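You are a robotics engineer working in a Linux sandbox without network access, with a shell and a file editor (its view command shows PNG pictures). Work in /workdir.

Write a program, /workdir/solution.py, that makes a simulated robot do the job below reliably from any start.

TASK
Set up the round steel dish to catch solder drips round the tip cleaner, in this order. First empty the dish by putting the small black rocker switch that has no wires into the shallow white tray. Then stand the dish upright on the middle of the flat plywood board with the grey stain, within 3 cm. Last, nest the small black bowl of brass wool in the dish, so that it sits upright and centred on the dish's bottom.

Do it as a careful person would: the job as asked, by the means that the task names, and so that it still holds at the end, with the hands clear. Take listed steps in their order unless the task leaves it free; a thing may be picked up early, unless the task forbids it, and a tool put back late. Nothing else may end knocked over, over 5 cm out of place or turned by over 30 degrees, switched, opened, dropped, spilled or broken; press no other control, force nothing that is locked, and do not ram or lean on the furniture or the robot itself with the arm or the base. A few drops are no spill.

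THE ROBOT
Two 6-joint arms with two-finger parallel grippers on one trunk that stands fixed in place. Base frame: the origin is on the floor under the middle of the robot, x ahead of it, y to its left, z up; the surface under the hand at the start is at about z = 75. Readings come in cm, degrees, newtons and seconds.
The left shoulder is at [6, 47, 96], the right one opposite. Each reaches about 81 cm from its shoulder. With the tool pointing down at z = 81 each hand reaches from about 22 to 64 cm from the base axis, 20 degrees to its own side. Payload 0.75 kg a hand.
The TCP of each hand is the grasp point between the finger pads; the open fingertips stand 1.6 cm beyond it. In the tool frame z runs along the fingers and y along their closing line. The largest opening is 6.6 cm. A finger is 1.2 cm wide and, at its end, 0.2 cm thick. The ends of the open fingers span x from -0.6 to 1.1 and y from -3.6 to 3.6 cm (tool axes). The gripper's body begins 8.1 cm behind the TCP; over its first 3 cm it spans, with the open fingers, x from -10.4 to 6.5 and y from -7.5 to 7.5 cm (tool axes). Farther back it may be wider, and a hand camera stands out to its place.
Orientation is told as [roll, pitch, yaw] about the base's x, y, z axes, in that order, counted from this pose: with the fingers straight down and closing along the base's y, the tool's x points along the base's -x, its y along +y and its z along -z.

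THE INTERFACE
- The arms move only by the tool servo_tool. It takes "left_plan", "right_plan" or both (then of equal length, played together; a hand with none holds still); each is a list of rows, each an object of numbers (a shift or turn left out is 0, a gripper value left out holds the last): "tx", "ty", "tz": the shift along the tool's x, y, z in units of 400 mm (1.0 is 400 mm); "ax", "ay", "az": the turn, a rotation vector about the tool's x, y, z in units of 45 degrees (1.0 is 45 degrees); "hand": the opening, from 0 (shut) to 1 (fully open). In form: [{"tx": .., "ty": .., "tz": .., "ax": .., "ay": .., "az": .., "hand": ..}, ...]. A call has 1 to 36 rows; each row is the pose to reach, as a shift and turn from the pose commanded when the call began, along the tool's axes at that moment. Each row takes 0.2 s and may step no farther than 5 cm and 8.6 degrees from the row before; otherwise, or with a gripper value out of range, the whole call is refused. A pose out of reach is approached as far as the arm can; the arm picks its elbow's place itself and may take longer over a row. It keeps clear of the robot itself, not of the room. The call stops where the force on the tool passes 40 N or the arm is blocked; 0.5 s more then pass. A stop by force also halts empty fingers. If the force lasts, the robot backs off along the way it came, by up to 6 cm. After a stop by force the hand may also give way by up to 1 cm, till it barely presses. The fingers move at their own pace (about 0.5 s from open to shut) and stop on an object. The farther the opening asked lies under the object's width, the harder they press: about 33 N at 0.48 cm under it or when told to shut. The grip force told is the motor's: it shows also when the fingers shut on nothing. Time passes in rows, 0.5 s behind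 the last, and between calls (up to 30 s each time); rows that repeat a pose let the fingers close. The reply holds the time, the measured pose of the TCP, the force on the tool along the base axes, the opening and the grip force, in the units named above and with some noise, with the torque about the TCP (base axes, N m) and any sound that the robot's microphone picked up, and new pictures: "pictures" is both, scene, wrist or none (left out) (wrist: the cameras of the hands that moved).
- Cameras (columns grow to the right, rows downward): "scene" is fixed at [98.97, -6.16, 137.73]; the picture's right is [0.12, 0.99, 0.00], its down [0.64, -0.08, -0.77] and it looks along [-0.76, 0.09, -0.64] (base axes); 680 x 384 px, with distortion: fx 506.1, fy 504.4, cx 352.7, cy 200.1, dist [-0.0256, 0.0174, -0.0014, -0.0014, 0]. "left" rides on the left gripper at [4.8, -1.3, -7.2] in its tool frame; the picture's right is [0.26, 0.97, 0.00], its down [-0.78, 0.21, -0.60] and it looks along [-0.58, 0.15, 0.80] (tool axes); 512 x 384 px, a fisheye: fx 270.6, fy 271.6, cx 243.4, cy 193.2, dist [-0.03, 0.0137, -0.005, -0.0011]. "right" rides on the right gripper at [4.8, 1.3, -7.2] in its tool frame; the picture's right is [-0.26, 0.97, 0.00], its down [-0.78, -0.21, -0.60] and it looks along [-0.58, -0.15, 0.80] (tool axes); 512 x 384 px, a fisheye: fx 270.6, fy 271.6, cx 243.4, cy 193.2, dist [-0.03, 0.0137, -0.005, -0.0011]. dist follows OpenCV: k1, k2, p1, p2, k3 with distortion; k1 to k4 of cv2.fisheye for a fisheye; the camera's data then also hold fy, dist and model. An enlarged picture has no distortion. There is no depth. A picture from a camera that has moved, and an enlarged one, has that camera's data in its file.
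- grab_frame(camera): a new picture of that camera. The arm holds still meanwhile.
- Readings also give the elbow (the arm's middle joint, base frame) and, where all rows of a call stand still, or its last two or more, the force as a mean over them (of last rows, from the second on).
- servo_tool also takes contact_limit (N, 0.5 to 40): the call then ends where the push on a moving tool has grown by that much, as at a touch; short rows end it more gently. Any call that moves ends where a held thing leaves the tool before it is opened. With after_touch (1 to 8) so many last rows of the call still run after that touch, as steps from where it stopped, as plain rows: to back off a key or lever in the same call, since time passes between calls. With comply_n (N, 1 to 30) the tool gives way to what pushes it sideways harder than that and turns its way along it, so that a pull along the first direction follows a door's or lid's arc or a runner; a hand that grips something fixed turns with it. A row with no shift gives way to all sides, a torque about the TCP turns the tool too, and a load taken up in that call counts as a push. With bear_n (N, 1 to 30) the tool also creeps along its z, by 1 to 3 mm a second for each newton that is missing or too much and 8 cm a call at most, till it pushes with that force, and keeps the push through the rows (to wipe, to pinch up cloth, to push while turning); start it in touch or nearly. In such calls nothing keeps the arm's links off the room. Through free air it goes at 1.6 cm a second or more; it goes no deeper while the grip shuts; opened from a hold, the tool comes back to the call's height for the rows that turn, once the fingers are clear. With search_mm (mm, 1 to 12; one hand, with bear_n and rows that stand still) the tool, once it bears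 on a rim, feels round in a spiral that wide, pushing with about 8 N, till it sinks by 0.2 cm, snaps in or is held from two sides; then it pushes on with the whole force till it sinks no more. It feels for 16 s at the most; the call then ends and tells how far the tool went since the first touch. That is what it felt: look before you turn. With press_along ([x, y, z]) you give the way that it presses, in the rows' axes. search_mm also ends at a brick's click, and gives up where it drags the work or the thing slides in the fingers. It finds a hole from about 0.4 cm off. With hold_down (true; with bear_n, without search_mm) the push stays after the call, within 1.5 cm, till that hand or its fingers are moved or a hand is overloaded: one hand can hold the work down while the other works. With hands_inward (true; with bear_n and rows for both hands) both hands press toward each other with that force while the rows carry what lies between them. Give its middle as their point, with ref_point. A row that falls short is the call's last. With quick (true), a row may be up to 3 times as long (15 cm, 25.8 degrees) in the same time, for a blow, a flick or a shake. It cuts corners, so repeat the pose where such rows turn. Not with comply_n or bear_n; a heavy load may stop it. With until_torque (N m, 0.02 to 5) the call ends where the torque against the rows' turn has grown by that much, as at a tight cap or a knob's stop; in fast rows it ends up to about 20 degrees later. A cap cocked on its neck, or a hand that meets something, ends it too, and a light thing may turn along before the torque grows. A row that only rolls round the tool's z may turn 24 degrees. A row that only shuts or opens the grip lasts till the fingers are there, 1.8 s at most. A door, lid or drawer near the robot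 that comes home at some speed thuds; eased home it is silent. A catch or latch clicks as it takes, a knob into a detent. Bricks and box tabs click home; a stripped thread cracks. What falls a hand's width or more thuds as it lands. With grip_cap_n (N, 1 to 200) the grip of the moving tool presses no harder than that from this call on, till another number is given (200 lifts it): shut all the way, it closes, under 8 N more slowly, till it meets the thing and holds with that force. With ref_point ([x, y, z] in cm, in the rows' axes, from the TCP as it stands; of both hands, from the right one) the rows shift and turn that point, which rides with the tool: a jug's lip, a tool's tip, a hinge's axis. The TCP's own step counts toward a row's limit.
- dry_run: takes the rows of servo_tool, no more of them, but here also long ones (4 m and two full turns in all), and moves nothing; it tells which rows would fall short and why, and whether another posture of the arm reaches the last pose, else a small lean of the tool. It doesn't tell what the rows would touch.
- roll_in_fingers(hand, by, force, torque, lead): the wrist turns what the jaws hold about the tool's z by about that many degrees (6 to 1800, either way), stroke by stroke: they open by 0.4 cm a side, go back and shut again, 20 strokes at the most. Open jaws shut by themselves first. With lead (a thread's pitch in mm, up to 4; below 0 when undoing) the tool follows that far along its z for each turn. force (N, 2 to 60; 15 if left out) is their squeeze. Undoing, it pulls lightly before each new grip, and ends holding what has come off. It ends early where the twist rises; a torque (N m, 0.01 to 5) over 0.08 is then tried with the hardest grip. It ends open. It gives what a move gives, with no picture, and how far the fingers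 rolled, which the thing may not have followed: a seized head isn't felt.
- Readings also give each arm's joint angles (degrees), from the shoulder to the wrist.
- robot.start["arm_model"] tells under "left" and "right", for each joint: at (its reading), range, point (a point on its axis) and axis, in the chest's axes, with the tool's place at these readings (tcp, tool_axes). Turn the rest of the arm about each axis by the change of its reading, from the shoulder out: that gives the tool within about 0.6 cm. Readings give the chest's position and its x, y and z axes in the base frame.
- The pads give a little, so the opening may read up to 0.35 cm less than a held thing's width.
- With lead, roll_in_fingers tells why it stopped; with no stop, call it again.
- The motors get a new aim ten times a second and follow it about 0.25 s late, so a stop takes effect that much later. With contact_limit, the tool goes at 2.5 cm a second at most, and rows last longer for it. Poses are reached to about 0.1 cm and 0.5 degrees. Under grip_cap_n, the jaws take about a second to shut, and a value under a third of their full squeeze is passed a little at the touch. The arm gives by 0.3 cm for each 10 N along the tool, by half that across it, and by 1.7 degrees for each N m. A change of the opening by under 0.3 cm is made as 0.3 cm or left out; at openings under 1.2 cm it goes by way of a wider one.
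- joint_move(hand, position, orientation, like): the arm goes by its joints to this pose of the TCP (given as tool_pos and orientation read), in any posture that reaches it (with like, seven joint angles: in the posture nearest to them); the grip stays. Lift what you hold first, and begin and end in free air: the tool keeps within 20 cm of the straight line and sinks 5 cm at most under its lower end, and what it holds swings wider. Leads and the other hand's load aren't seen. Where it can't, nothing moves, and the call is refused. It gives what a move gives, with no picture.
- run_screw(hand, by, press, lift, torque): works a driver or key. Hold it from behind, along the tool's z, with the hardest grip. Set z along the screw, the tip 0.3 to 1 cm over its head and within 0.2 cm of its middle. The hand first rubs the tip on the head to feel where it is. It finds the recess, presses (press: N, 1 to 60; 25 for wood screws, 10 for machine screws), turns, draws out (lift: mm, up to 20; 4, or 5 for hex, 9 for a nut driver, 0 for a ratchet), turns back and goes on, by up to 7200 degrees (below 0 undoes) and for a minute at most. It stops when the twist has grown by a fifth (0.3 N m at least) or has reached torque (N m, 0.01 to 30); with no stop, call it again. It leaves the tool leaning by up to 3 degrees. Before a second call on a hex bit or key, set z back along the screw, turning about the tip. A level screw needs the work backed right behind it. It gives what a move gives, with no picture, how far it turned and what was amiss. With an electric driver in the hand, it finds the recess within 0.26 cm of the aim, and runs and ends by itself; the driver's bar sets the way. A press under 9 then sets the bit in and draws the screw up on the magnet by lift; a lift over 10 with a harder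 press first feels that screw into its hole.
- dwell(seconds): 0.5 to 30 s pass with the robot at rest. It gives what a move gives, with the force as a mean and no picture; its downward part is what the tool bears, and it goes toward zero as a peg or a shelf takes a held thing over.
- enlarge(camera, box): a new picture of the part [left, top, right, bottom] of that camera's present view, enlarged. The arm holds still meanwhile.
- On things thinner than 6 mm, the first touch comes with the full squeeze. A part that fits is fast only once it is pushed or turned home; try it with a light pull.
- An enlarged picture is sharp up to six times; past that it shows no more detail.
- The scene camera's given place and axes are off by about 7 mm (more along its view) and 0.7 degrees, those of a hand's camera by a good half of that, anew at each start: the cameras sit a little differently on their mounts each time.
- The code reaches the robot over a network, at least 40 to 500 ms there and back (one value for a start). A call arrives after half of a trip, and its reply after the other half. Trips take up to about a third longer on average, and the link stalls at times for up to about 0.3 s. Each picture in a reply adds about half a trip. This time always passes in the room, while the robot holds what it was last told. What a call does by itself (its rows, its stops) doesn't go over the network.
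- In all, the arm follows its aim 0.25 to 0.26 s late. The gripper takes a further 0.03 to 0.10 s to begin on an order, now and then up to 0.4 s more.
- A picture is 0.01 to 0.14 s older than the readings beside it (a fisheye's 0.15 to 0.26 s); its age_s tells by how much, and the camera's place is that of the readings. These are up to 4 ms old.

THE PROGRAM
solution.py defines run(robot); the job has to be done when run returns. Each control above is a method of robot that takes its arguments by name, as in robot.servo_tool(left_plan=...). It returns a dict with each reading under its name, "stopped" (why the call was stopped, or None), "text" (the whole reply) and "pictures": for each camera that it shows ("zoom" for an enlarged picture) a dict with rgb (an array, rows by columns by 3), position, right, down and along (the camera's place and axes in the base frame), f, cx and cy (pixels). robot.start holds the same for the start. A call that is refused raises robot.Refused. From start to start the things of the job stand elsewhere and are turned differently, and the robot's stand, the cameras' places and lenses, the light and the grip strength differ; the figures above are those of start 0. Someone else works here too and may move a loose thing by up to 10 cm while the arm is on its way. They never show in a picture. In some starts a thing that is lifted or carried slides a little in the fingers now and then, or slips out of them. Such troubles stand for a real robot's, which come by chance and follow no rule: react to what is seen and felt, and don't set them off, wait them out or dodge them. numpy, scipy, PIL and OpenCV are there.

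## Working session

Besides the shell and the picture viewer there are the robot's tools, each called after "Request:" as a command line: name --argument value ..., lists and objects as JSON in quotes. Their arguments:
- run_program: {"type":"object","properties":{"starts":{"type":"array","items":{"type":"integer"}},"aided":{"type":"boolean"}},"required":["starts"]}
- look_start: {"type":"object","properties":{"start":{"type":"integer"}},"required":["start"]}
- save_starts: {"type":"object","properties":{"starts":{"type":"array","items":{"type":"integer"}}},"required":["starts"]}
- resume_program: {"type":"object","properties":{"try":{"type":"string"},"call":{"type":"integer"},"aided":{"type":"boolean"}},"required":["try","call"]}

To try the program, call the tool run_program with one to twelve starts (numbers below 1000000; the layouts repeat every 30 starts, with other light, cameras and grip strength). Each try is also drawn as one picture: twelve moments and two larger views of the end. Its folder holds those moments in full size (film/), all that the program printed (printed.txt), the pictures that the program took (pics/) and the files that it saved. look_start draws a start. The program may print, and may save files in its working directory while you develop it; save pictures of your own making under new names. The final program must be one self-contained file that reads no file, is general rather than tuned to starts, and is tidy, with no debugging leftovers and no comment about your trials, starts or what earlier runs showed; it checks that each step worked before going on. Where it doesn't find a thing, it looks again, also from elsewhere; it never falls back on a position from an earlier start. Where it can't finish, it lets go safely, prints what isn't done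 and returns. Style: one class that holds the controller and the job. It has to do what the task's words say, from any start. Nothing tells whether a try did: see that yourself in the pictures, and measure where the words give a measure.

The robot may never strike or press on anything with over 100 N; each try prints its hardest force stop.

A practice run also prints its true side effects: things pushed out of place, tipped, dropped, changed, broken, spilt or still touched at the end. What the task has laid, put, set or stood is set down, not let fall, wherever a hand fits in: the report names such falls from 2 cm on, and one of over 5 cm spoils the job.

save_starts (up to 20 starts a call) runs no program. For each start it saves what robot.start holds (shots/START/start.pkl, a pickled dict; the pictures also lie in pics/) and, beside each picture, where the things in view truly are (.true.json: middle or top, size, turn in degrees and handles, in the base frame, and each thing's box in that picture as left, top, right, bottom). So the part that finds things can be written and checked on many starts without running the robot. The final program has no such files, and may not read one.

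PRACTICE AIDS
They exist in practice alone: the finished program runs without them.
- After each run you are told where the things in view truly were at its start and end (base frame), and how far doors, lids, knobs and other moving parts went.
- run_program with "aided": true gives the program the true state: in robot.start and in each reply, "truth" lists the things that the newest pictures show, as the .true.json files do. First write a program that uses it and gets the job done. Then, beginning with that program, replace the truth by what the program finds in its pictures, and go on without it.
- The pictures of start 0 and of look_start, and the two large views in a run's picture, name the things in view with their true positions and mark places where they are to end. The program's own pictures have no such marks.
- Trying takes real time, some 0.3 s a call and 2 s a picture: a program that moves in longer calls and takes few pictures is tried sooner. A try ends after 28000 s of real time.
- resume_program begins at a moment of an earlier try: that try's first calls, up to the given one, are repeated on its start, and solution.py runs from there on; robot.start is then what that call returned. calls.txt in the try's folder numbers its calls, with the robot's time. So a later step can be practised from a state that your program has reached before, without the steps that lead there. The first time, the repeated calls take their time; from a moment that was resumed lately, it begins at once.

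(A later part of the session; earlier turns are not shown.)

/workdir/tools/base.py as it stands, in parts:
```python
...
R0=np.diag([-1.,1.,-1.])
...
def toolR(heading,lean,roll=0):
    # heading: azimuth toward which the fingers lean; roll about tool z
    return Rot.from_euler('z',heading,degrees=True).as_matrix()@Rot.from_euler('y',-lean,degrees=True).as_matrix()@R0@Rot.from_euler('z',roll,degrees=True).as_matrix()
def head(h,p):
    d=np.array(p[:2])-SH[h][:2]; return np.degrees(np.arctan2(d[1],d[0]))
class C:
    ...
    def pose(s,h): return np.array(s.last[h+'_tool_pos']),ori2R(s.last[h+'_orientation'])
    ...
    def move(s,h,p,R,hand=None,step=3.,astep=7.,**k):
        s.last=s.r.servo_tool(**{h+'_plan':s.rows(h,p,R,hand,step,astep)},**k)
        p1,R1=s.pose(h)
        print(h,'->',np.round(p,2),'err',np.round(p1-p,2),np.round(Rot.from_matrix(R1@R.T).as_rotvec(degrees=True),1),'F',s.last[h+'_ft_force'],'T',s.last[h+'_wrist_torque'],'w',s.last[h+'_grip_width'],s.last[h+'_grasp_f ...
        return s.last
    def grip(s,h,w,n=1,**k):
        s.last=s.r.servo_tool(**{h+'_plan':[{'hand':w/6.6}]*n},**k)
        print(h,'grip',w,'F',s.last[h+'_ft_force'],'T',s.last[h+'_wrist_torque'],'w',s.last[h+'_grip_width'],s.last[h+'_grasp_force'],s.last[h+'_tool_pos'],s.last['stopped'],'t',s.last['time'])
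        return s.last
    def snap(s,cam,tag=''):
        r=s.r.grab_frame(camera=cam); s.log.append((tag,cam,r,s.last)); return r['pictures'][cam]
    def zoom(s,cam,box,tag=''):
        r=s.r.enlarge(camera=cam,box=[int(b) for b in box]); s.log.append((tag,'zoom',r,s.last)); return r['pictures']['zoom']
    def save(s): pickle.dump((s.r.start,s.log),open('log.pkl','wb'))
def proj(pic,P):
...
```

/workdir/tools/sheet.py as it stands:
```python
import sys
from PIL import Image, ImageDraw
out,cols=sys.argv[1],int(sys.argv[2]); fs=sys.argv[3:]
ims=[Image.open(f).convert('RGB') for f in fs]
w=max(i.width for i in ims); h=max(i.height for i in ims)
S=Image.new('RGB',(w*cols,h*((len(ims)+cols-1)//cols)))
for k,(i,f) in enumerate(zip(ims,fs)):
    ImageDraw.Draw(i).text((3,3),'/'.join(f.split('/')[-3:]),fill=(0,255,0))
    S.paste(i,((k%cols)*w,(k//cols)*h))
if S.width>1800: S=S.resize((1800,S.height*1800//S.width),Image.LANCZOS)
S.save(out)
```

View /workdir/view/a.png

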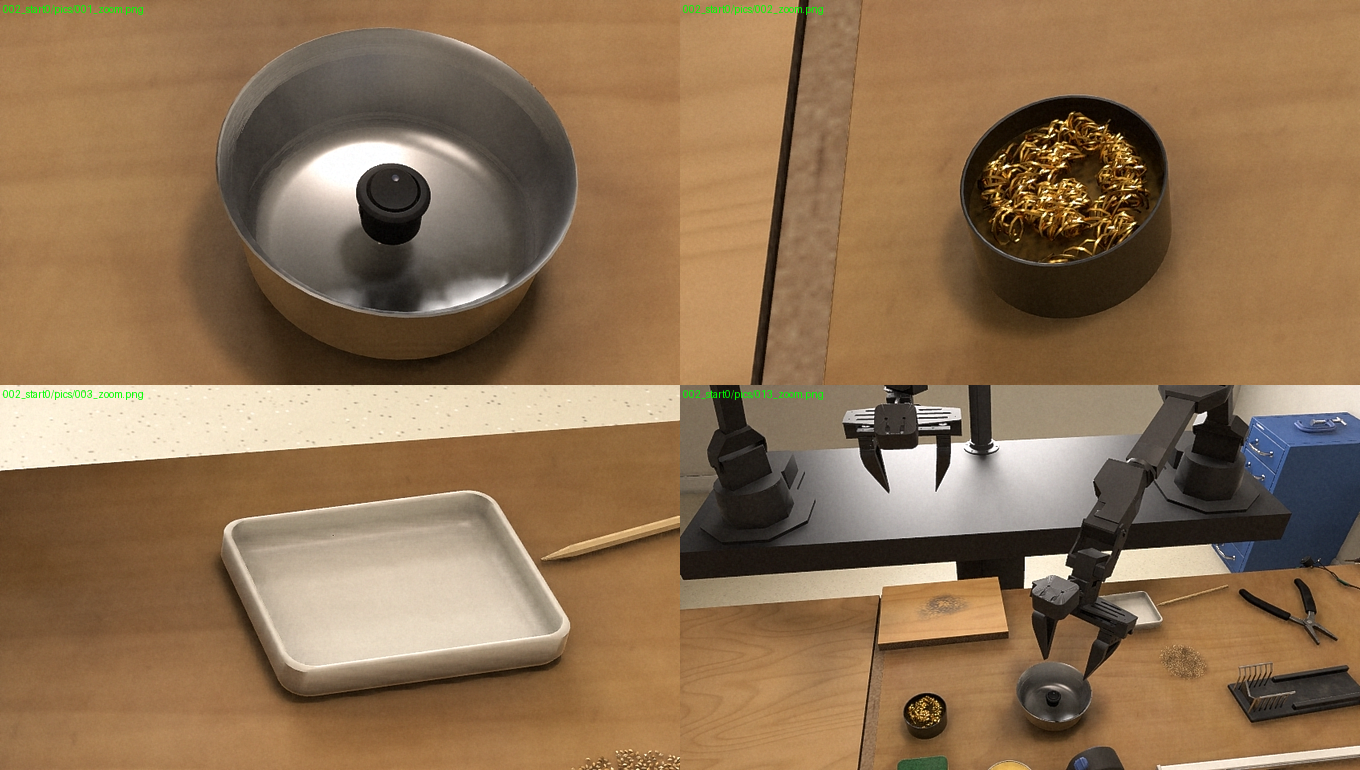

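View /workdir/view/b.png

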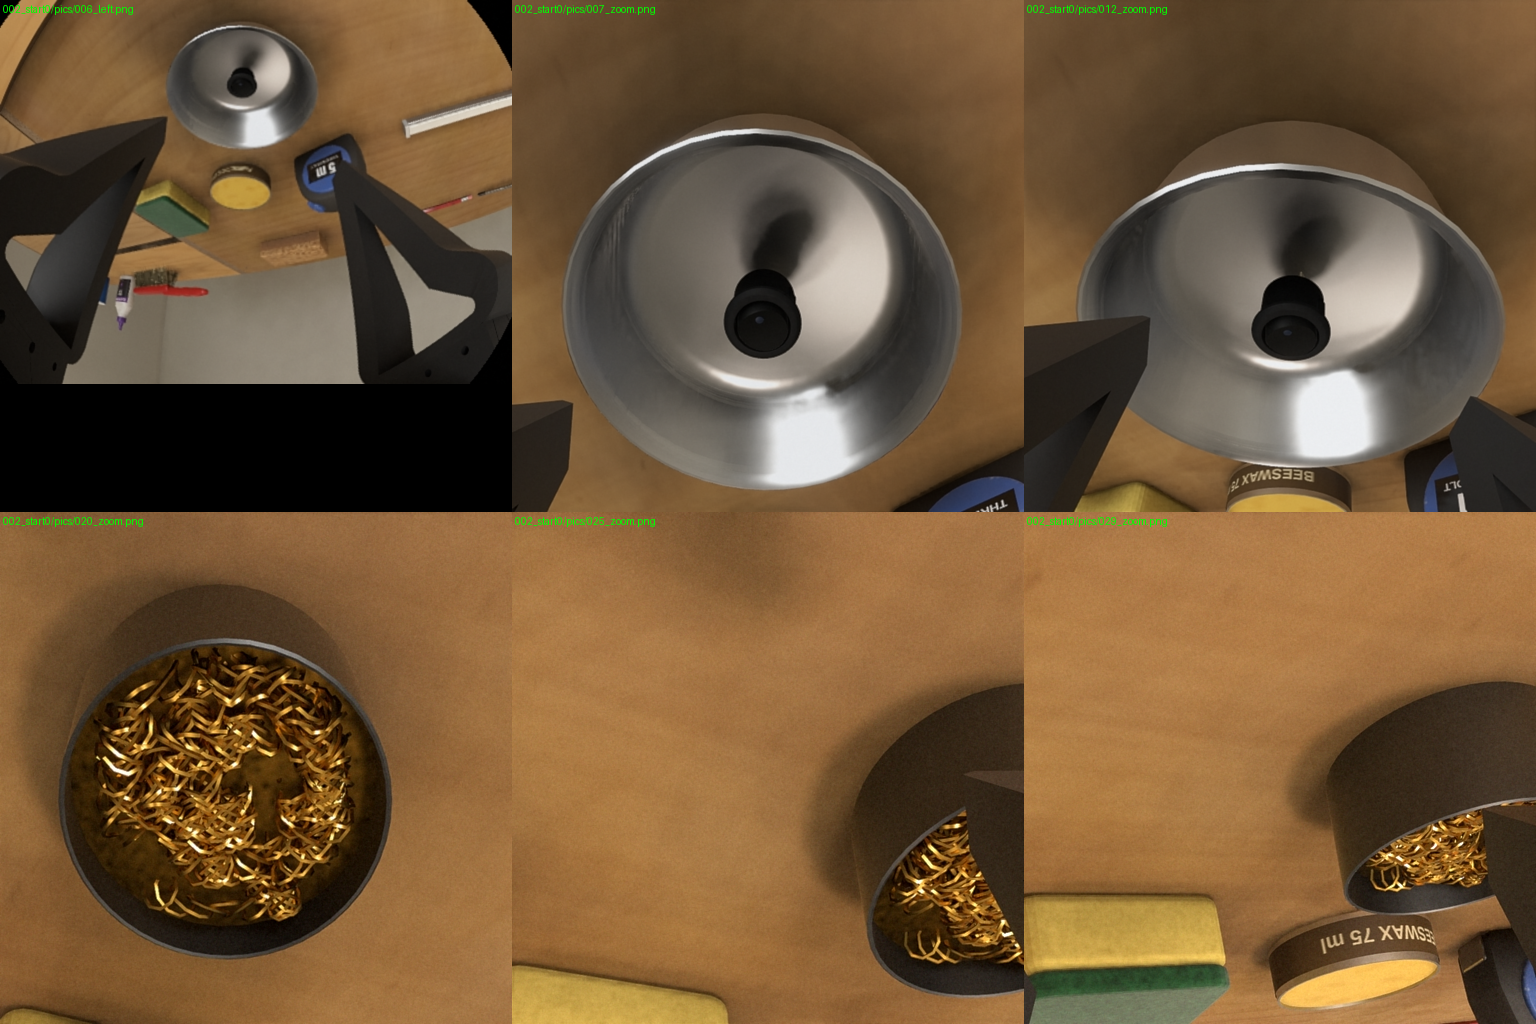

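```bash
cd /workdir; cat > tools/e2.py <<'E'
def run(robot):
    c=C(robot)
    h='left'
    def dw(t=0.5):
        c.last=robot.dwell(seconds=t); print('   dwell',c.last[h+'_tool_pos'],c.last[h+'_orientation'],c.last[h+'_ft_force'],c.last[h+'_joint angles'])
    c.zoom('left',[100,80,420,240],'tips')
    c.zoom('right',[90,70,410,230],'tips')
    P=np.array([44.,12.,95.]); hd=head(h,P)
    c.move(h,P,toolR(hd,20)); print(c.last['text']); dw(); dw(1)
    c.move(h,P+[0,0,-8],toolR(hd,20)); dw(); dw(1)
    c.move(h,P+[0,0,0],toolR(hd,20)); dw(); dw(1)
    c.move(h,P+[-6,6,0],toolR(hd,40)); dw(); dw(1)
    c.move(h,P+[0,0,-5],toolR(hd,20),step=1.5,astep=4); dw()
    for d in [0.1,0.2,0.3,-0.1,-0.2,-0.3]:
        p,R=c.pose(h); c.move(h,p+R[:,1]*d,R)
    for d in [0.1,0.2,0.3,-0.1,-0.2,-0.3]:
        p,R=c.pose(h); c.move(h,p+np.array([0,0,d]),R)
    # finger profile
    sc=robot.start['pictures']['scene']
    for roll,lean in [(0,20),(90,20)]:
        R=toolR(0,lean,roll) if roll==0 else toolR(0,0,-90)
        Q=np.array([43.,10.,88.])
        c.move(h,Q,R); c.move(h,Q,R)
        u=proj(sc,Q-R[:,2]*4); c.zoom('scene',[u[0]-100,u[1]-65,u[0]+100,u[1]+65],'fing')
    R=toolR(hd,20); Q=np.array([43.,10.,85.])
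    c.move(h,Q,R); c.move(h,Q,R)
    c.grip(h,0,4); c.snap(h,'shut'); c.grip(h,2,3); c.grip(h,3.5,3); c.snap(h,'3.5')
    for lim in [1,2,3,5]:
        c.move(h,Q,R); c.move(h,Q,R)
        print('limit',lim); c.move(h,Q-[0,0,5],R,step=0.4,contact_limit=lim)
    for lim,st in [(3,0.3),(5,0.3),(8,0.5)]:
        c.move(h,[43,10,80],R); c.move(h,[43,10,78.5],R)
        print('touch',lim); c.move(h,[43,10,75.5],R,step=st,contact_limit=lim); print(c.last['text'][:300]); dw()
    c.move(h,Q,R)
    c.save()
E
cat tools/base.py tools/e2.py > solution.py
```

```text
(no output)
```

Request:
run_program --starts '[0]' --aided true

```text
start 0: the program ran to its end; ended at 82 s after 66 calls; force stops 0; side effects: none; picture: runs/003_start0/film.png
truly, at the start (base frame, cm): spare rocker switch middle [53.0, 5.0, 76.5], turned -90.0 degrees; sleeve tray top [34.6, 21.7, 75.4], turned -86.0 degrees; steel dish middle [53.0, 5.0, 77.0], turned -90.0 degrees; plywood offcut middle [30.8, -11.1, 75.9], turned -89.0 degrees; brass wool tip cleaner middle [53.5, -13.8, 76.4], turned -64.0 degrees; sleeve tray middle [34.6, 21.7, 75.8], turned -86.0 degrees; spare switch rocker middle [53.0, 5.0, 77.6], turned to -8.0 degrees (shut -8.0, open 8.0); wooden stick middle [31.0, 36.0, 75.2], turned -76.0 degrees; tape measure middle [66.0, 8.0, 78.3], turned -80.0 degrees; sponge middle [66.0, -14.0, 76.6]; wax tin middle [66.0, -3.0, 76.0], turned -90.0 degrees
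truly, at the end (base frame, cm): spare rocker switch middle [53.0, 5.0, 76.5], turned -90.0 degrees; sleeve tray top [34.6, 21.7, 75.4], turned -86.0 degrees; steel dish middle [53.0, 5.0, 77.0], turned -90.0 degrees; plywood offcut middle [30.8, -11.1, 75.9], turned -89.0 degrees; brass wool tip cleaner middle [53.5, -13.8, 76.4], turned -64.0 degrees; spare switch rocker middle [53.0, 5.0, 77.6], turned to -8.0 degrees (shut -8.0, open 8.0); sleeve tray middle [34.6, 21.7, 75.8], turned -86.0 degrees; tape measure middle [66.0, 8.0, 78.3], turned -80.0 degrees; wax tin middle [66.0, -3.0, 76.0], turned -90.0 degrees; wooden stick middle [31.0, 36.0, 75.2], turned -76.0 degrees; light bar middle [65.5, 34.5, 75.5], turned -90.0 degrees; sponge middle [66.0, -14.0, 76.6]; soldering iron rest middle [55.0, 43.0, 77.7], turned -86.0 degrees; pliers handle middle [36.8, 49.0, 75.5], turned to 41.0 degrees (shut 0.0, open 44.0)
truly, parts that move: spare switch rocker turns from -8 (shut) to 8 (open) degrees: -8 at the start, -8 to -8 on the way, -8 at the end; pliers handle turns from 0 (shut) to 44 (open) degrees: 41 at the start, 41 to 41 on the way, 41 at the end
94.3, -1.5, 29.1, 3.8]
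left_elbow: [22.01, 30.89, 116.5]
rig
   dwell [42.86, 10.19, 77.93] [-0.2, -19.8, -42.5] [-0.3, 0.1, -1.6] [45.2, 36.8, 0.0, 94.3, -1.5, 29.1, 3.8]
left -> [43 10 80] err [-0.39  0.53 -1.52] [1.1 1.2 0. ] F [0.2, -0.1, -8.3] T [-0.27, -0.17, 0.01] w 3.5 0.0 [45.2, 36.0, 0.0, 94.1, -1.7, 31.6, 3.9] None t 70.9
left -> [43.  10.  78.5] err [ 0.11 -0.05  0.52] [ 0.3 -0.1  0. ] F [0.0, 3.1, -5.4] T [0.3, 0.17, -0.03] w 3.5 0.1 [45.5, 35.9, 0.0, 93.4, -2.5, 30.9, 4.7] None t 71.9
touch 5
left -> [43.  10.  75.5] err [ 0.63 -0.79  3.84] [-1.9 -1.9  0. ] F [1.4, -2.4, -1.0] T [-0.16, -0.25, -0.03] w 3.5 0.1 [45.5, 36.0, 0.0, 93.4, -2.0, 28.1, 4.4] stopped in row 7 (left hand): the force on the tool changed by as much as was asked; the commanded pose now lies on the row's line, as far along as the tool got t 74.1
time: 74.1
left_tool_pos: [43.63, 9.21, 79.34]
left_orientation: [-0.1, -22.7, -42.6]
left_ft_force: [1.4, -2.4, -1.0]
left_wrist_torque: [-0.16, -0.25, -0.03]
left_grip_width: 3.5
left_grasp_force: 0.1
left_joint angles: [45.5, 36.0, 0.0, 93.4, -2.0, 28.1, 4.4]
left_elbow: [21.7, 31.0, 116.78]
righ
   dwell [43.48, 9.36, 79.27] [-0.2, -22.0, -42.5] [-1.4, 0.0, -1.5] [45.5, 36.0, 0.0, 93.4, -2.0, 28.8, 4.4]
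left -> [43 10 80] err [-0.23  0.13 -1.16] [ 0.9  0.7 -0.2] F [8.0, -7.4, -7.4] T [-0.19, -0.16, 0.02] w 3.5 0.1 [45.5, 35.9, 0.0, 93.5, -2.0, 31.7, 4.1] None t 76.2
left -> [43.  10.  78.5] err [ 0.01 -0.01  0.31] [-0.1 -0.2 -0.2] F [10.1, -12.0, -6.1] T [0.26, 0.17, -0.02] w 3.5 0.1 [45.3, 36.0, 0.0, 93.9, -1.8, 30.0, 3.8] None t 77.1
touch 8
left -> [43.  10.  75.5] err [0.08 0.03 2.64] [-0.3 -0.5  0.1] F [-0.5, 1.9, -4.0] T [-0.27, -0.17, 0.03] w 3.5 0.1 [45.3, 36.7, 0.0, 94.3, -2.2, 28.5, 4.4] stopped in row 6 (left hand): the force on the tool changed by as much as was asked; the commanded pose now lies on the row's line, as far along as the tool got t 79.0
time: 79.0
left_tool_pos: [43.08, 10.03, 78.14]
left_orientation: [0.1, -20.6, -42.6]
left_ft_force: [-0.5, 1.9, -4.0]
left_wrist_torque: [-0.27, -0.17, 0.03]
left_grip_width: 3.5
left_grasp_force: 0.1
left_joint angles: [45.3, 36.7, 0.0, 94.3, -2.2, 28.5, 4.4]
left_elbow: [21.98, 30.9, 116.51]
righ
   dwell [43.09, 10.03, 78.14] [0.1, -20.6, -42.6] [5.5, -3.5, -3.2] [45.3, 36.7, 0.0, 94.2, -2.2, 28.5, 4.4]
left -> [43. 10. 85.] err [-0.2   0.34 -1.1 ] [0.9 0.8 0.3] F [0.0, 0.5, -9.6] T [-0.1, -0.23, -0.03] w 3.5 0.0 [45.3, 30.2, 0.0, 92.4, -1.6, 38.7, 3.9] None t 81.5
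```

```bash
cd /workdir; grep -v '^left_\|^right\|^time\|^chest\|^righ\|^rig$' runs/003_start0/printed.txt | cut -c1-260; P=runs/003_start0/pics; ls $P | grep png | tr '\n' ' '; python3 tools/sheet.py view/a.png 2 $P/*zoom.png $P/0[1-9]*left.png
```

```text
left -> [44. 12. 95.] err [-0.19 -0.17  0.77] [-0.6 -0.3  0.3] F [1.2, -2.2, 6.0] T [0.28, 0.23, 0.0] w 6.61 0.1 [42.9, 19.5, 0.0, 85.6, 0.1, 54.3, 0.6] None t 2.9
left joints allow a turn about the tool's z of: [170.0, -170.0]
   dwell [43.84, 11.81, 95.68] [-0.3, -20.9, -42.2] [1.4, -2.8, 5.1] [42.9, 19.5, 0.0, 85.8, 0.1, 53.9, 0.6]
   dwell [43.84, 11.81, 95.68] [-0.3, -20.9, -42.2] [1.5, -1.7, 5.6] [42.9, 19.5, 0.0, 85.8, 0.1, 53.9, 0.6]
left -> [44. 12. 87.] err [0.18 0.14 0.43] [ 0.1  0.1 -0.3] F [0.4, -1.3, 5.6] T [0.08, 0.3, 0.07] w 6.61 0.0 [42.3, 26.0, 0.0, 92.1, 0.2, 42.2, -0.7] None t 7.1
   dwell [44.2, 12.17, 87.31] [0.0, -19.8, -42.9] [1.1, -2.0, 4.9] [42.3, 26.1, 0.0, 92.2, 0.2, 42.0, -0.7]
   dwell [44.2, 12.17, 87.31] [0.0, -19.8, -42.9] [1.4, -2.3, 6.3] [42.3, 26.1, 0.0, 92.2, 0.2, 42.0, -0.7]
left -> [44. 12. 95.] err [-0.01  0.39 -2.58] [ 1.8  2.  -0.3] F [1.3, -1.1, -9.0] T [-0.16, -0.2, -0.01] w 6.61 0.0 [42.3, 22.8, 0.0, 86.3, 0.2, 53.6, -0.7] None t 11.3
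   dwell [43.99, 12.38, 92.47] [0.0, -17.2, -42.9] [1.5, -0.9, -8.0] [42.3, 22.8, 0.0, 86.2, 0.2, 53.8, -0.7]
   dwell [43.99, 12.38, 92.47] [0.0, -17.2, -42.9] [1.4, -0.4, -8.4] [42.3, 22.8, 0.0, 86.2, 0.2, 53.8, -0.7]
left -> [38. 18. 95.] err [-0.22 -0.36  0.57] [-0.7 -0.9  0.1] F [10.2, -9.9, -3.1] T [0.25, 0.2, -0.03] w 6.61 0.1 [42.9, -2.7, 0.0, 124.1, -1.0, 17.6, 1.1] None t 15.9
   dwell [37.74, 17.63, 95.54] [0.0, -41.1, -42.5] [11.1, -10.9, -2.6] [42.8, -2.7, 0.0, 124.1, -0.6, 17.6, 0.8]
   dwell [37.74, 17.63, 95.54] [0.0, -41.1, -42.5] [10.0, -10.8, -1.4] [42.8, -2.7, 0.0, 124.1, -0.6, 17.6, 0.8]
left -> [44. 12. 90.] err [-0.1   0.03  1.3 ] [-0.9 -1.2  0.2] F [-11.7, 9.8, -0.9] T [-0.1, -0.25, -0.02] w 6.61 0.1 [42.7, 21.8, 0.0, 91.4, -0.2, 45.4, 0.3] None t 21.0
   dwell [43.92, 12.05, 91.25] [0.0, -21.2, -42.5] [-13.6, 10.2, -0.1] [42.7, 22.0, 0.0, 91.0, -0.1, 45.9, 0.3]
left -> [43.99 12.12 91.25] err [ 0.01 -0.04  0.03] [0. 0. 0.] F [-12.7, 10.8, -1.1] T [-0.12, -0.22, 0.01] w 6.61 0.1 [42.6, 22.0, 0.0, 90.9, -0.1, 46.0, 0.2] None t 23.1
left -> [44.14 12.23 91.28] err [ 0.05 -0.01 -0.07] [ 0.1  0.1 -0. ] F [-13.0, 9.7, -0.8] T [-0.11, -0.23, 0.0] w 6.61 0.0 [42.3, 22.2, 0.0, 90.7, 0.0, 46.0, -0.2] None t 24.1
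left -> [44.39 12.44 91.21] err [-0.   -0.02 -0.05] [ 0.1 -0.1  0. ] F [-11.9, 8.8, -0.2] T [0.01, -0.1, 0.01] w 6.61 0.2 [42.0, 22.2, 0.0, 90.7, 0.2, 46.0, -0.7] None t 25.0
left -> [44.32 12.35 91.16] err [0.08 0.08 0.  ] [0. 0. 0.] F [-7.8, 6.8, -0.3] T [-0.02, -0.1, -0.03] w 6.61 0.2 [41.9, 22.2, 0.0, 90.7, 0.2, 46.0, -0.7] None t 25.9
left -> [44.26 12.28 91.16] err [0.12 0.13 0.  ] [-0.1  0.1  0.1] F [-7.8, 9.5, -0.3] T [-0.13, -0.09, 0.0] w 6.61 0.1 [42.0, 22.2, 0.0, 90.7, 0.2, 46.0, -0.6] None t 26.8
left -> [44.18 12.19 91.16] err [0.09 0.07 0.04] [0. 0. 0.] F [-12.1, 11.8, -0.9] T [-0.21, -0.14, 0.01] w 6.61 0.1 [42.2, 22.2, 0.0, 90.7, 0.1, 46.0, -0.3] None t 27.7
left -> [44.27 12.26 91.3 ] err [-0.06 -0.01 -0.12] [ 0.1  0.1 -0. ] F [-10.4, 10.9, -1.7] T [-0.25, -0.18, 0.01] w 6.61 0.1 [42.3, 22.2, 0.0, 90.7, 0.1, 46.1, -0.2] None t 28.6
left -> [44.21 12.25 91.38] err [-0.07  0.01 -0.16] [0.1 0.1 0. ] F [-9.0, 9.8, -2.2] T [-0.26, -0.14, 0.02] w 6.61 0.1 [42.3, 22.2, 0.0, 90.6, 0.1, 46.5, -0.1] None t 29.5
left -> [44.14 12.26 91.52] err [-0.02 -0.01 -0.19] [0.1 0.1 0. ] F [-9.1, 8.2, -3.3] T [-0.2, -0.19, 0.05] w 6.61 0.0 [42.3, 22.2, 0.0, 90.3, 0.1, 47.0, -0.1] None t 30.5
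left -> [44.12 12.25 91.23] err [ 0.02 -0.01  0.13] [0. 0. 0.] F [-8.7, 8.6, -3.4] T [-0.21, -0.11, 0.06] w 6.61 0.0 [42.3, 22.2, 0.0, 90.2, 0.1, 47.0, -0.1] None t 31.4
left -> [44.14 12.24 91.16] err [ 0.02 -0.03  0.21] [-0.1 -0.1 -0. ] F [-4.4, 6.6, 1.6] T [0.21, 0.3, 0.0] w 6.61 0.0 [42.3, 22.2, 0.0, 90.2, 0.1, 46.9, -0.1] None t 32.4
left -> [44.16 12.21 91.07] err [ 0.12 -0.11  0.39] [-0.3 -0.4 -0. ] F [-2.8, 3.1, 3.4] T [0.19, 0.23, 0.0] w 6.61 0.2 [42.3, 22.2, 0.0, 90.2, 0.1, 46.4, -0.1] None t 33.3
left -> [43. 10. 88.] err [-0.07  0.01 -0.26] [-0.  -0.2 -0.2] F [-9.9, 13.9, 0.4] T [-0.16, 0.02, 0.0] w 6.61 0.0 [50.9, 30.4, 0.0, 83.9, -19.2, 54.2, 60.4] None t 35.6
left -> [43. 10. 88.] err [-0.03 -0.03 -0.03] [ 0.2 -0.1  0.1] F [-10.7, 13.8, 0.4] T [-0.19, -0.24, -0.05] w 6.61 0.1 [50.9, 30.4, 0.0, 83.4, -19.1, 54.9, 60.4] None t 36.5
left -> [43. 10. 88.] err [-0.07 -0.17  0.03] [-0.2 -0.1 -0.8] F [-0.5, -0.8, 2.6] T [0.28, 0.15, -0.07] w 6.61 0.0 [45.2, 38.5, 0.0, 66.5, 0.1, 74.8, 134.4] None t 40.4
left -> [43. 10. 88.] err [ 0.05 -0.01  0.04] [-0.2 -0.   0.4] F [3.8, -4.1, 4.4] T [0.18, 0.06, -0.07] w 6.61 0.0 [44.9, 38.5, 0.0, 66.5, 0.2, 74.9, 135.2] None t 41.3
left -> [43. 10. 85.] err [-0.21  0.19 -1.85] [1.7 1.7 0.5] F [12.3, -14.0, -5.0] T [0.26, 0.14, -0.01] w 6.61 0.1 [45.4, 31.6, 0.0, 91.1, -1.7, 39.7, 4.4] None t 46.3
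left -> [43. 10. 85.] err [ 0.01 -0.1   0.12] [-0.1 -0.1  0. ] F [11.1, -11.2, -5.4] T [-0.06, 0.02, 0.06] w 6.61 0.1 [45.4, 29.2, 0.0, 91.7, -1.5, 39.1, 3.8] None t 47.2
left grip 0 F [2.4, -2.9, -7.7] T [-0.29, -0.15, 0.02] w 0.0 23.9 [42.9, 10.03, 85.17] None t 49.1
left grip 2 F [8.5, -9.6, -4.4] T [0.22, 0.11, 0.01] w 2.01 0.1 [42.85, 9.96, 85.18] None t 50.9
left grip 3.5 F [6.7, -5.3, -6.4] T [-0.07, 0.06, -0.02] w 3.5 0.0 [42.94, 10.03, 85.19] None t 52.4
left -> [43. 10. 85.] err [-0.11 -0.06  0.17] [-0.2 -0.1 -0.1] F [5.2, -5.6, -4.4] T [0.29, 0.23, -0.03] w 3.5 0.0 [45.4, 28.9, 0.0, 92.2, -1.3, 38.8, 3.5] None t 53.7
left -> [43. 10. 85.] err [ 0.06 -0.02  0.22] [-0.4 -0.3 -0.2] F [5.6, -6.6, -3.5] T [0.29, 0.18, -0.02] w 3.5 0.0 [45.2, 28.9, 0.0, 92.2, -1.1, 38.5, 3.1] None t 54.6
limit 1
left -> [43. 10. 80.] err [ 0.16 -0.04  5.22] [-0.7 -0.4 -0.3] F [-3.8, 3.7, -0.8] T [-0.16, -0.26, -0.06] w 3.5 0.1 [45.1, 28.9, 0.0, 92.2, -0.9, 38.2, 2.8] stopped in row 2 (left hand): the force on the tool changed by as much as was asked; the commanded pos
left -> [43. 10. 85.] err [0.21 0.06 0.23] [-0.5 -0.5  0.1] F [-3.7, 5.1, 0.8] T [-0.15, -0.01, 0.01] w 3.5 0.0 [45.1, 28.9, 0.0, 92.2, -1.4, 38.3, 3.6] None t 56.6
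left -> [43. 10. 85.] err [0.03 0.08 0.22] [ 0.1 -0.2  0.2] F [-9.5, 11.6, 0.3] T [-0.22, -0.14, -0.02] w 3.5 0.1 [45.4, 28.9, 0.0, 92.0, -2.0, 39.1, 4.2] None t 57.5
limit 2
left -> [43. 10. 80.] err [0.   0.01 5.15] [ 0.  -0.1  0.3] F [-0.7, 0.9, -2.8] T [-0.17, -0.29, -0.04] w 3.5 0.1 [45.5, 29.0, 0.0, 92.0, -1.9, 39.0, 4.4] stopped in row 2 (left hand): the force on the tool changed by as much as was asked; the commanded pose n
left -> [43. 10. 85.] err [-0.13  0.07  0.18] [0.4 0.3 0.1] F [-8.2, 10.5, -0.6] T [-0.21, -0.3, -0.02] w 3.5 0.1 [45.5, 29.0, 0.0, 91.7, -1.7, 39.9, 4.0] None t 59.7
left -> [43. 10. 85.] err [ 0.01 -0.21  0.28] [-0.3 -0.2 -0.4] F [-0.7, 0.1, 2.7] T [0.26, 0.18, -0.04] w 3.5 0.1 [45.5, 29.0, 0.0, 91.7, -1.2, 38.9, 3.2] None t 60.6
limit 3
left -> [43. 10. 80.] err [-0.08 -0.11  4.97] [-0.1  0.1 -0.4] F [-6.3, 6.7, -3.4] T [-0.17, -0.2, -0.07] w 3.5 0.0 [45.5, 29.3, 0.0, 91.9, -1.2, 38.9, 3.2] stopped in row 3 (left hand): the force on the tool changed by as much as was asked; the commanded pose
left -> [43. 10. 85.] err [-0.12  0.   -0.05] [0.2 0.4 0.1] F [-2.6, 3.9, -3.1] T [-0.26, -0.16, -0.01] w 3.5 0.0 [45.5, 29.3, 0.0, 91.9, -1.5, 39.3, 3.9] None t 62.9
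left -> [43. 10. 85.] err [-0.04  0.1  -0.06] [0.4 0.  0. ] F [-4.8, 3.3, -1.7] T [0.23, 0.13, -0.03] w 3.5 0.1 [45.5, 29.3, 0.0, 91.9, -2.0, 39.3, 4.1] None t 64.0
limit 5
left -> [43. 10. 80.] err [ 0.23 -0.25  4.98] [-0.7 -0.6 -0.1] F [1.9, -2.7, -1.4] T [-0.17, -0.28, -0.05] w 3.5 0.1 [45.4, 29.4, 0.0, 91.9, -1.5, 37.9, 3.6] stopped in row 5 (left hand): the force on the tool changed by as much as was asked; the commanded pos
left -> [43 10 80] err [ 0.22 -0.04  0.93] [-0.5 -0.4  0.3] F [2.5, -2.4, 6.4] T [0.15, 0.26, 0.04] w 3.5 0.1 [45.2, 33.6, 0.0, 93.4, -1.8, 32.5, 4.2] None t 66.8
left -> [43.  10.  78.5] err [-0.02  0.12 -0.04] [-0.2 -0.1  0. ] F [1.8, -2.1, 5.3] T [0.24, 0.18, 0.02] w 3.5 0.0 [45.3, 36.2, 0.0, 94.3, -1.7, 29.4, 4.0] None t 67.7
touch 3
left -> [43.  10.  75.5] err [-0.14  0.19  2.43] [-0.   0.3  0.1] F [-1.0, 0.3, -1.8] T [-0.2, -0.25, -0.06] w 3.5 0.0 [45.2, 36.8, 0.0, 94.3, -1.5, 29.1, 3.8] stopped in row 3 (left hand): the force on the tool changed by as much as was asked; the commanded p
   dwell [42.86, 10.19, 77.93] [-0.2, -19.8, -42.5] [-0.3, 0.1, -1.6] [45.2, 36.8, 0.0, 94.3, -1.5, 29.1, 3.8]
left -> [43 10 80] err [-0.39  0.53 -1.52] [1.1 1.2 0. ] F [0.2, -0.1, -8.3] T [-0.27, -0.17, 0.01] w 3.5 0.0 [45.2, 36.0, 0.0, 94.1, -1.7, 31.6, 3.9] None t 70.9
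left -> [43.  10.  78.5] err [ 0.11 -0.05  0.52] [ 0.3 -0.1  0. ] F [0.0, 3.1, -5.4] T [0.3, 0.17, -0.03] w 3.5 0.1 [45.5, 35.9, 0.0, 93.4, -2.5, 30.9, 4.7] None t 71.9
touch 5
left -> [43.  10.  75.5] err [ 0.63 -0.79  3.84] [-1.9 -1.9  0. ] F [1.4, -2.4, -1.0] T [-0.16, -0.25, -0.03] w 3.5 0.1 [45.5, 36.0, 0.0, 93.4, -2.0, 28.1, 4.4] stopped in row 7 (left hand): the force on the tool changed by as much as was asked; the commanded 
   dwell [43.48, 9.36, 79.27] [-0.2, -22.0, -42.5] [-1.4, 0.0, -1.5] [45.5, 36.0, 0.0, 93.4, -2.0, 28.8, 4.4]
left -> [43 10 80] err [-0.23  0.13 -1.16] [ 0.9  0.7 -0.2] F [8.0, -7.4, -7.4] T [-0.19, -0.16, 0.02] w 3.5 0.1 [45.5, 35.9, 0.0, 93.5, -2.0, 31.7, 4.1] None t 76.2
left -> [43.  10.  78.5] err [ 0.01 -0.01  0.31] [-0.1 -0.2 -0.2] F [10.1, -12.0, -6.1] T [0.26, 0.17, -0.02] w 3.5 0.1 [45.3, 36.0, 0.0, 93.9, -1.8, 30.0, 3.8] None t 77.1
touch 8
left -> [43.  10.  75.5] err [0.08 0.03 2.64] [-0.3 -0.5  0.1] F [-0.5, 1.9, -4.0] T [-0.27, -0.17, 0.03] w 3.5 0.1 [45.3, 36.7, 0.0, 94.3, -2.2, 28.5, 4.4] stopped in row 6 (left hand): the force on the tool changed by as much as was asked; the commanded pose
   dwell [43.09, 10.03, 78.14] [0.1, -20.6, -42.6] [5.5, -3.5, -3.2] [45.3, 36.7, 0.0, 94.2, -2.2, 28.5, 4.4]
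left -> [43. 10. 85.] err [-0.2   0.34 -1.1 ] [0.9 0.8 0.3] F [0.0, 0.5, -9.6] T [-0.1, -0.23, -0.03] w 3.5 0.0 [45.3, 30.2, 0.0, 92.4, -1.6, 38.7, 3.9] None t 81.5
000_left.png 000_right.png 000_scene.png 001_zoom.png 002_zoom.png 037_zoom.png 041_zoom.png 046_left.png 050_left.png 
```

View /workdir/view/a.png

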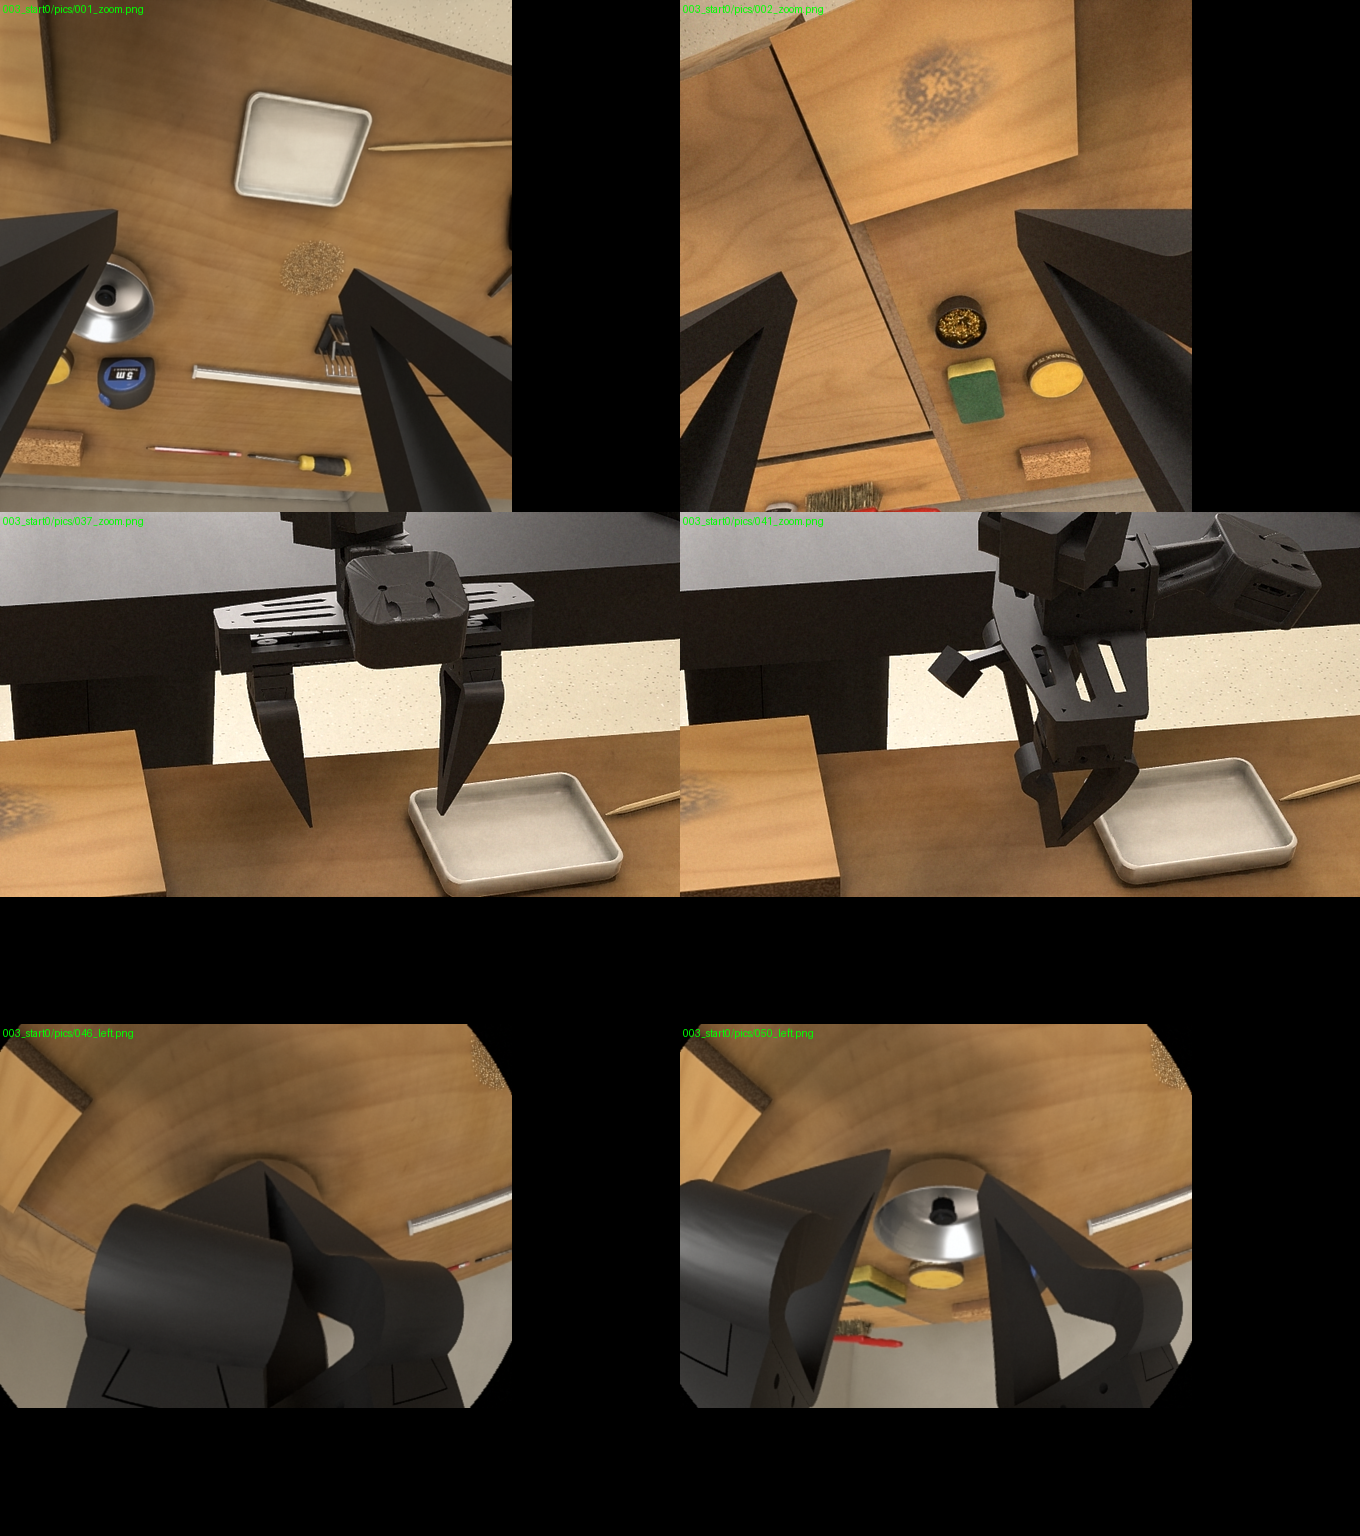

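```bash
cd /workdir; cat > tools/e3.py <<'E'
def run(robot):
    rng=np.random.default_rng(1)
    data={}
    for h in ['left','right']:
        sg=1 if h=='left' else -1
        last=robot.start
        pc=np.array(last[h+'_tool_pos']); Rc=R0.copy()
        rec=[]
        def go(p,R,step=3.,hold=0):
            nonlocal pc,Rc
            d=Rc.T@(p-pc); w=Rot.from_matrix(Rc.T@R).as_rotvec(degrees=True)
            n=int(max(1,np.ceil(np.linalg.norm(d)/step),np.ceil(np.linalg.norm(w)/(step*2.3))))
            rows=[dict(zip(['tx','ty','tz','ax','ay','az'],map(float,np.r_[d*i/n/40,w*i/n/45]))) for i in range(1,n+1)]
            rows+= [rows[-1]]*hold
            r=robot.servo_tool(**{h+'_plan':rows})
            pc,Rc=p.copy(),R.copy()
            rec.append((pc,Rc,step,hold,{k:v for k,v in r.items() if k not in('truth','pictures')}))
            if r['stopped']: print(r['stopped'])
        for k in range(24):
            rad=rng.uniform(42,64); az=np.radians(rng.uniform(30,48))
            p=np.array([6+rad*np.cos(az),sg*(47-rad*np.sin(az)),rng.uniform(85,95)])
            lean=max(rng.uniform(0,20),(rad-55)*3.2)
            R=toolR(head(h,p)+rng.uniform(-15,15),lean,rng.uniform(-25,25))
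            go(p,R,hold=[0,2,6][k%3])
            if k%4==0:
                for j in range(5): go(pc+[0,0,-0.6],Rc,step=0.3)
        go(np.array([30,sg*25,105.]),R0)
        data[h]=rec
    pickle.dump((robot.start,data),open('ident.pkl','wb'))
E
cat tools/base.py tools/e3.py > solution.py
```

```text
(no output)
```

Request:
run_program --starts '[0,1,2]' --aided true

```text
start 0: the program ran to its end; ended at 189 s after 110 calls; force stops 0; side effects: none; picture: runs/004_start0/film.png
truly, at the start (base frame, cm): spare rocker switch middle [53.0, 5.0, 76.5], turned -90.0 degrees; sleeve tray top [34.6, 21.7, 75.4], turned -86.0 degrees; steel dish middle [53.0, 5.0, 77.0], turned -90.0 degrees; plywood offcut middle [30.8, -11.1, 75.9], turned -89.0 degrees; brass wool tip cleaner middle [53.5, -13.8, 76.4], turned -64.0 degrees; sleeve tray middle [34.6, 21.7, 75.8], turned -86.0 degrees; spare switch rocker middle [53.0, 5.0, 77.6], turned to -8.0 degrees (shut -8.0, open 8.0); wooden stick middle [31.0, 36.0, 75.2], turned -76.0 degrees; tape measure middle [66.0, 8.0, 78.3], turned -80.0 degrees; sponge middle [66.0, -14.0, 76.6]; wax tin middle [66.0, -3.0, 76.0], turned -90.0 degrees
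truly, at the end (base frame, cm): spare rocker switch middle [53.0, 5.0, 76.5], turned -90.0 degrees; sleeve tray top [34.6, 21.7, 75.4], turned -86.0 degrees; steel dish middle [53.0, 5.0, 77.0], turned -90.0 degrees; plywood offcut middle [30.8, -11.1, 75.9], turned -89.0 degrees; brass wool tip cleaner middle [53.5, -13.8, 76.4], turned -64.0 degrees; sleeve tray middle [34.6, 21.7, 75.8], turned -86.0 degrees; wooden stick middle [31.0, 36.0, 75.2], turned -76.0 degrees; pliers handle middle [36.8, 49.0, 75.5], turned to 41.0 degrees (shut 0.0, open 44.0); spare switch rocker middle [53.0, 5.0, 77.6], turned to -8.0 degrees (shut -8.0, open 8.0); soldering iron rest middle [55.0, 43.0, 77.7], turned -86.0 degrees; flat-nose pliers middle [37.4, 55.1, 75.6], turned -90.0 degrees
truly, parts that move: spare switch rocker turns from -8 (shut) to 8 (open) degrees: -8 at the start, -8 to -8 on the way, -8 at the end; pliers handle turns from 0 (shut) to 44 (open) degrees: 41 at the start, 41 to 41 on the way, 41 at the end; hinged desk lid turns from 0 (shut) to 80 (open) degrees: -0 at the start, -0 to -0 on the way, -0 at the end

start 1: the program ran to its end; ended at 191 s after 110 calls; force stops 0; side effects: none; picture: runs/004_start1/film.png
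truly, at the start (base frame, cm): spare rocker switch middle [53.0, 10.0, 76.5], turned -90.0 degrees; sleeve tray top [36.1, 26.7, 75.4], turned -158.0 degrees; steel dish middle [53.0, 10.0, 77.0], turned -90.0 degrees; plywood offcut middle [38.0, -1.0, 75.9], turned -90.0 degrees; brass wool tip cleaner middle [54.9, -8.7, 76.4], turned -85.0 degrees; sleeve tray middle [36.1, 26.7, 75.8], turned -158.0 degrees; spare switch rocker middle [53.0, 10.0, 77.6], turned to -8.0 degrees (shut -8.0, open 8.0); wooden stick middle [31.0, 41.0, 75.2], turned -76.0 degrees; sponge middle [66.0, -9.0, 76.6]; wax tin middle [66.0, 2.0, 76.0], turned -90.0 degrees
truly, at the end (base frame, cm): spare rocker switch middle [53.0, 10.0, 76.5], turned -90.0 degrees; sleeve tray top [36.1, 26.7, 75.4], turned -158.0 degrees; steel dish middle [53.0, 10.0, 77.0], turned -90.0 degrees; plywood offcut middle [38.0, -1.0, 75.9], turned -90.0 degrees; brass wool tip cleaner middle [54.9, -8.7, 76.4], turned -85.0 degrees; sleeve tray middle [36.1, 26.7, 75.8], turned -158.0 degrees; wooden stick middle [31.0, 41.0, 75.2], turned -76.0 degrees; spare switch rocker middle [53.0, 10.0, 77.6], turned to -8.0 degrees (shut -8.0, open 8.0); pliers handle middle [36.8, 54.0, 75.5], turned to 41.0 degrees (shut 0.0, open 44.0); hinged desk lid middle [45.0, -48.0, 72.9], turned to -0.0 degrees (shut 0.0, open 80.0); soldering iron rest middle [55.0, 47.9, 77.7], turned -86.0 degrees
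truly, parts that move: spare switch rocker turns from -8 (shut) to 8 (open) degrees: -8 at the start, -8 to -8 on the way, -8 at the end; pliers handle turns from 0 (shut) to 44 (open) degrees: 41 at the start, 41 to 41 on the way, 41 at the end; hinged desk lid turns from 0 (shut) to 80 (open) degrees: -0 at the start, -0 to -0 on the way, -0 at the end

start 2: the program ran to its end; ended at 177 s after 110 calls; force stops 0; side effects: none; picture: runs/004_start2/film.png
truly, at the start (base frame, cm): spare rocker switch middle [53.0, 10.0, 76.5], turned -90.0 degrees; sleeve tray top [36.0, 22.1, 75.4], turned 108.0 degrees; steel dish middle [53.0, 10.0, 77.0], turned -90.0 degrees; plywood offcut middle [33.2, -4.5, 75.9], turned 120.0 degrees; brass wool tip cleaner middle [51.9, -7.1, 76.4], turned -174.0 degrees; sleeve tray middle [36.0, 22.1, 75.8], turned 108.0 degrees; spare switch rocker middle [53.0, 10.0, 77.6], turned to -8.0 degrees (shut -8.0, open 8.0); wooden stick middle [31.0, 41.0, 75.2], turned -76.0 degrees; sponge middle [66.0, -9.0, 76.6]; wax tin middle [66.0, 2.0, 76.0], turned -90.0 degrees
truly, at the end (base frame, cm): spare rocker switch middle [53.0, 10.0, 76.5], turned -90.0 degrees; sleeve tray top [36.0, 22.1, 75.4], turned 108.0 degrees; steel dish middle [53.0, 10.0, 77.0], turned -90.0 degrees; plywood offcut middle [33.2, -4.5, 75.9], turned 120.0 degrees; brass wool tip cleaner middle [51.9, -7.1, 76.4], turned -174.0 degrees; sleeve tray middle [36.0, 22.1, 75.8], turned 108.0 degrees; wooden stick middle [31.0, 41.0, 75.2], turned -76.0 degrees; spare switch rocker middle [53.0, 10.0, 77.6], turned to -8.0 degrees (shut -8.0, open 8.0); pliers handle middle [36.8, 54.0, 75.5], turned to 41.0 degrees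 (shut 0.0, open 44.0); hinged desk lid middle [45.0, -48.0, 72.9], turned to -0.0 degrees (shut 0.0, open 80.0); soldering iron rest middle [55.0, 48.0, 77.7], turned -86.0 degrees
truly, parts that move: spare switch rocker turns from -8 (shut) to 8 (open) degrees: -8 at the start, -8 to -8 on the way, -8 at the end; pliers handle turns from 0 (shut) to 44 (open) degrees: 41 at the start, 41 to 41 on the way, 41 at the end; hinged desk lid turns from 0 (shut) to 80 (open) degrees: -0 at the start, -0 to -0 on the way, -0 at the end
```

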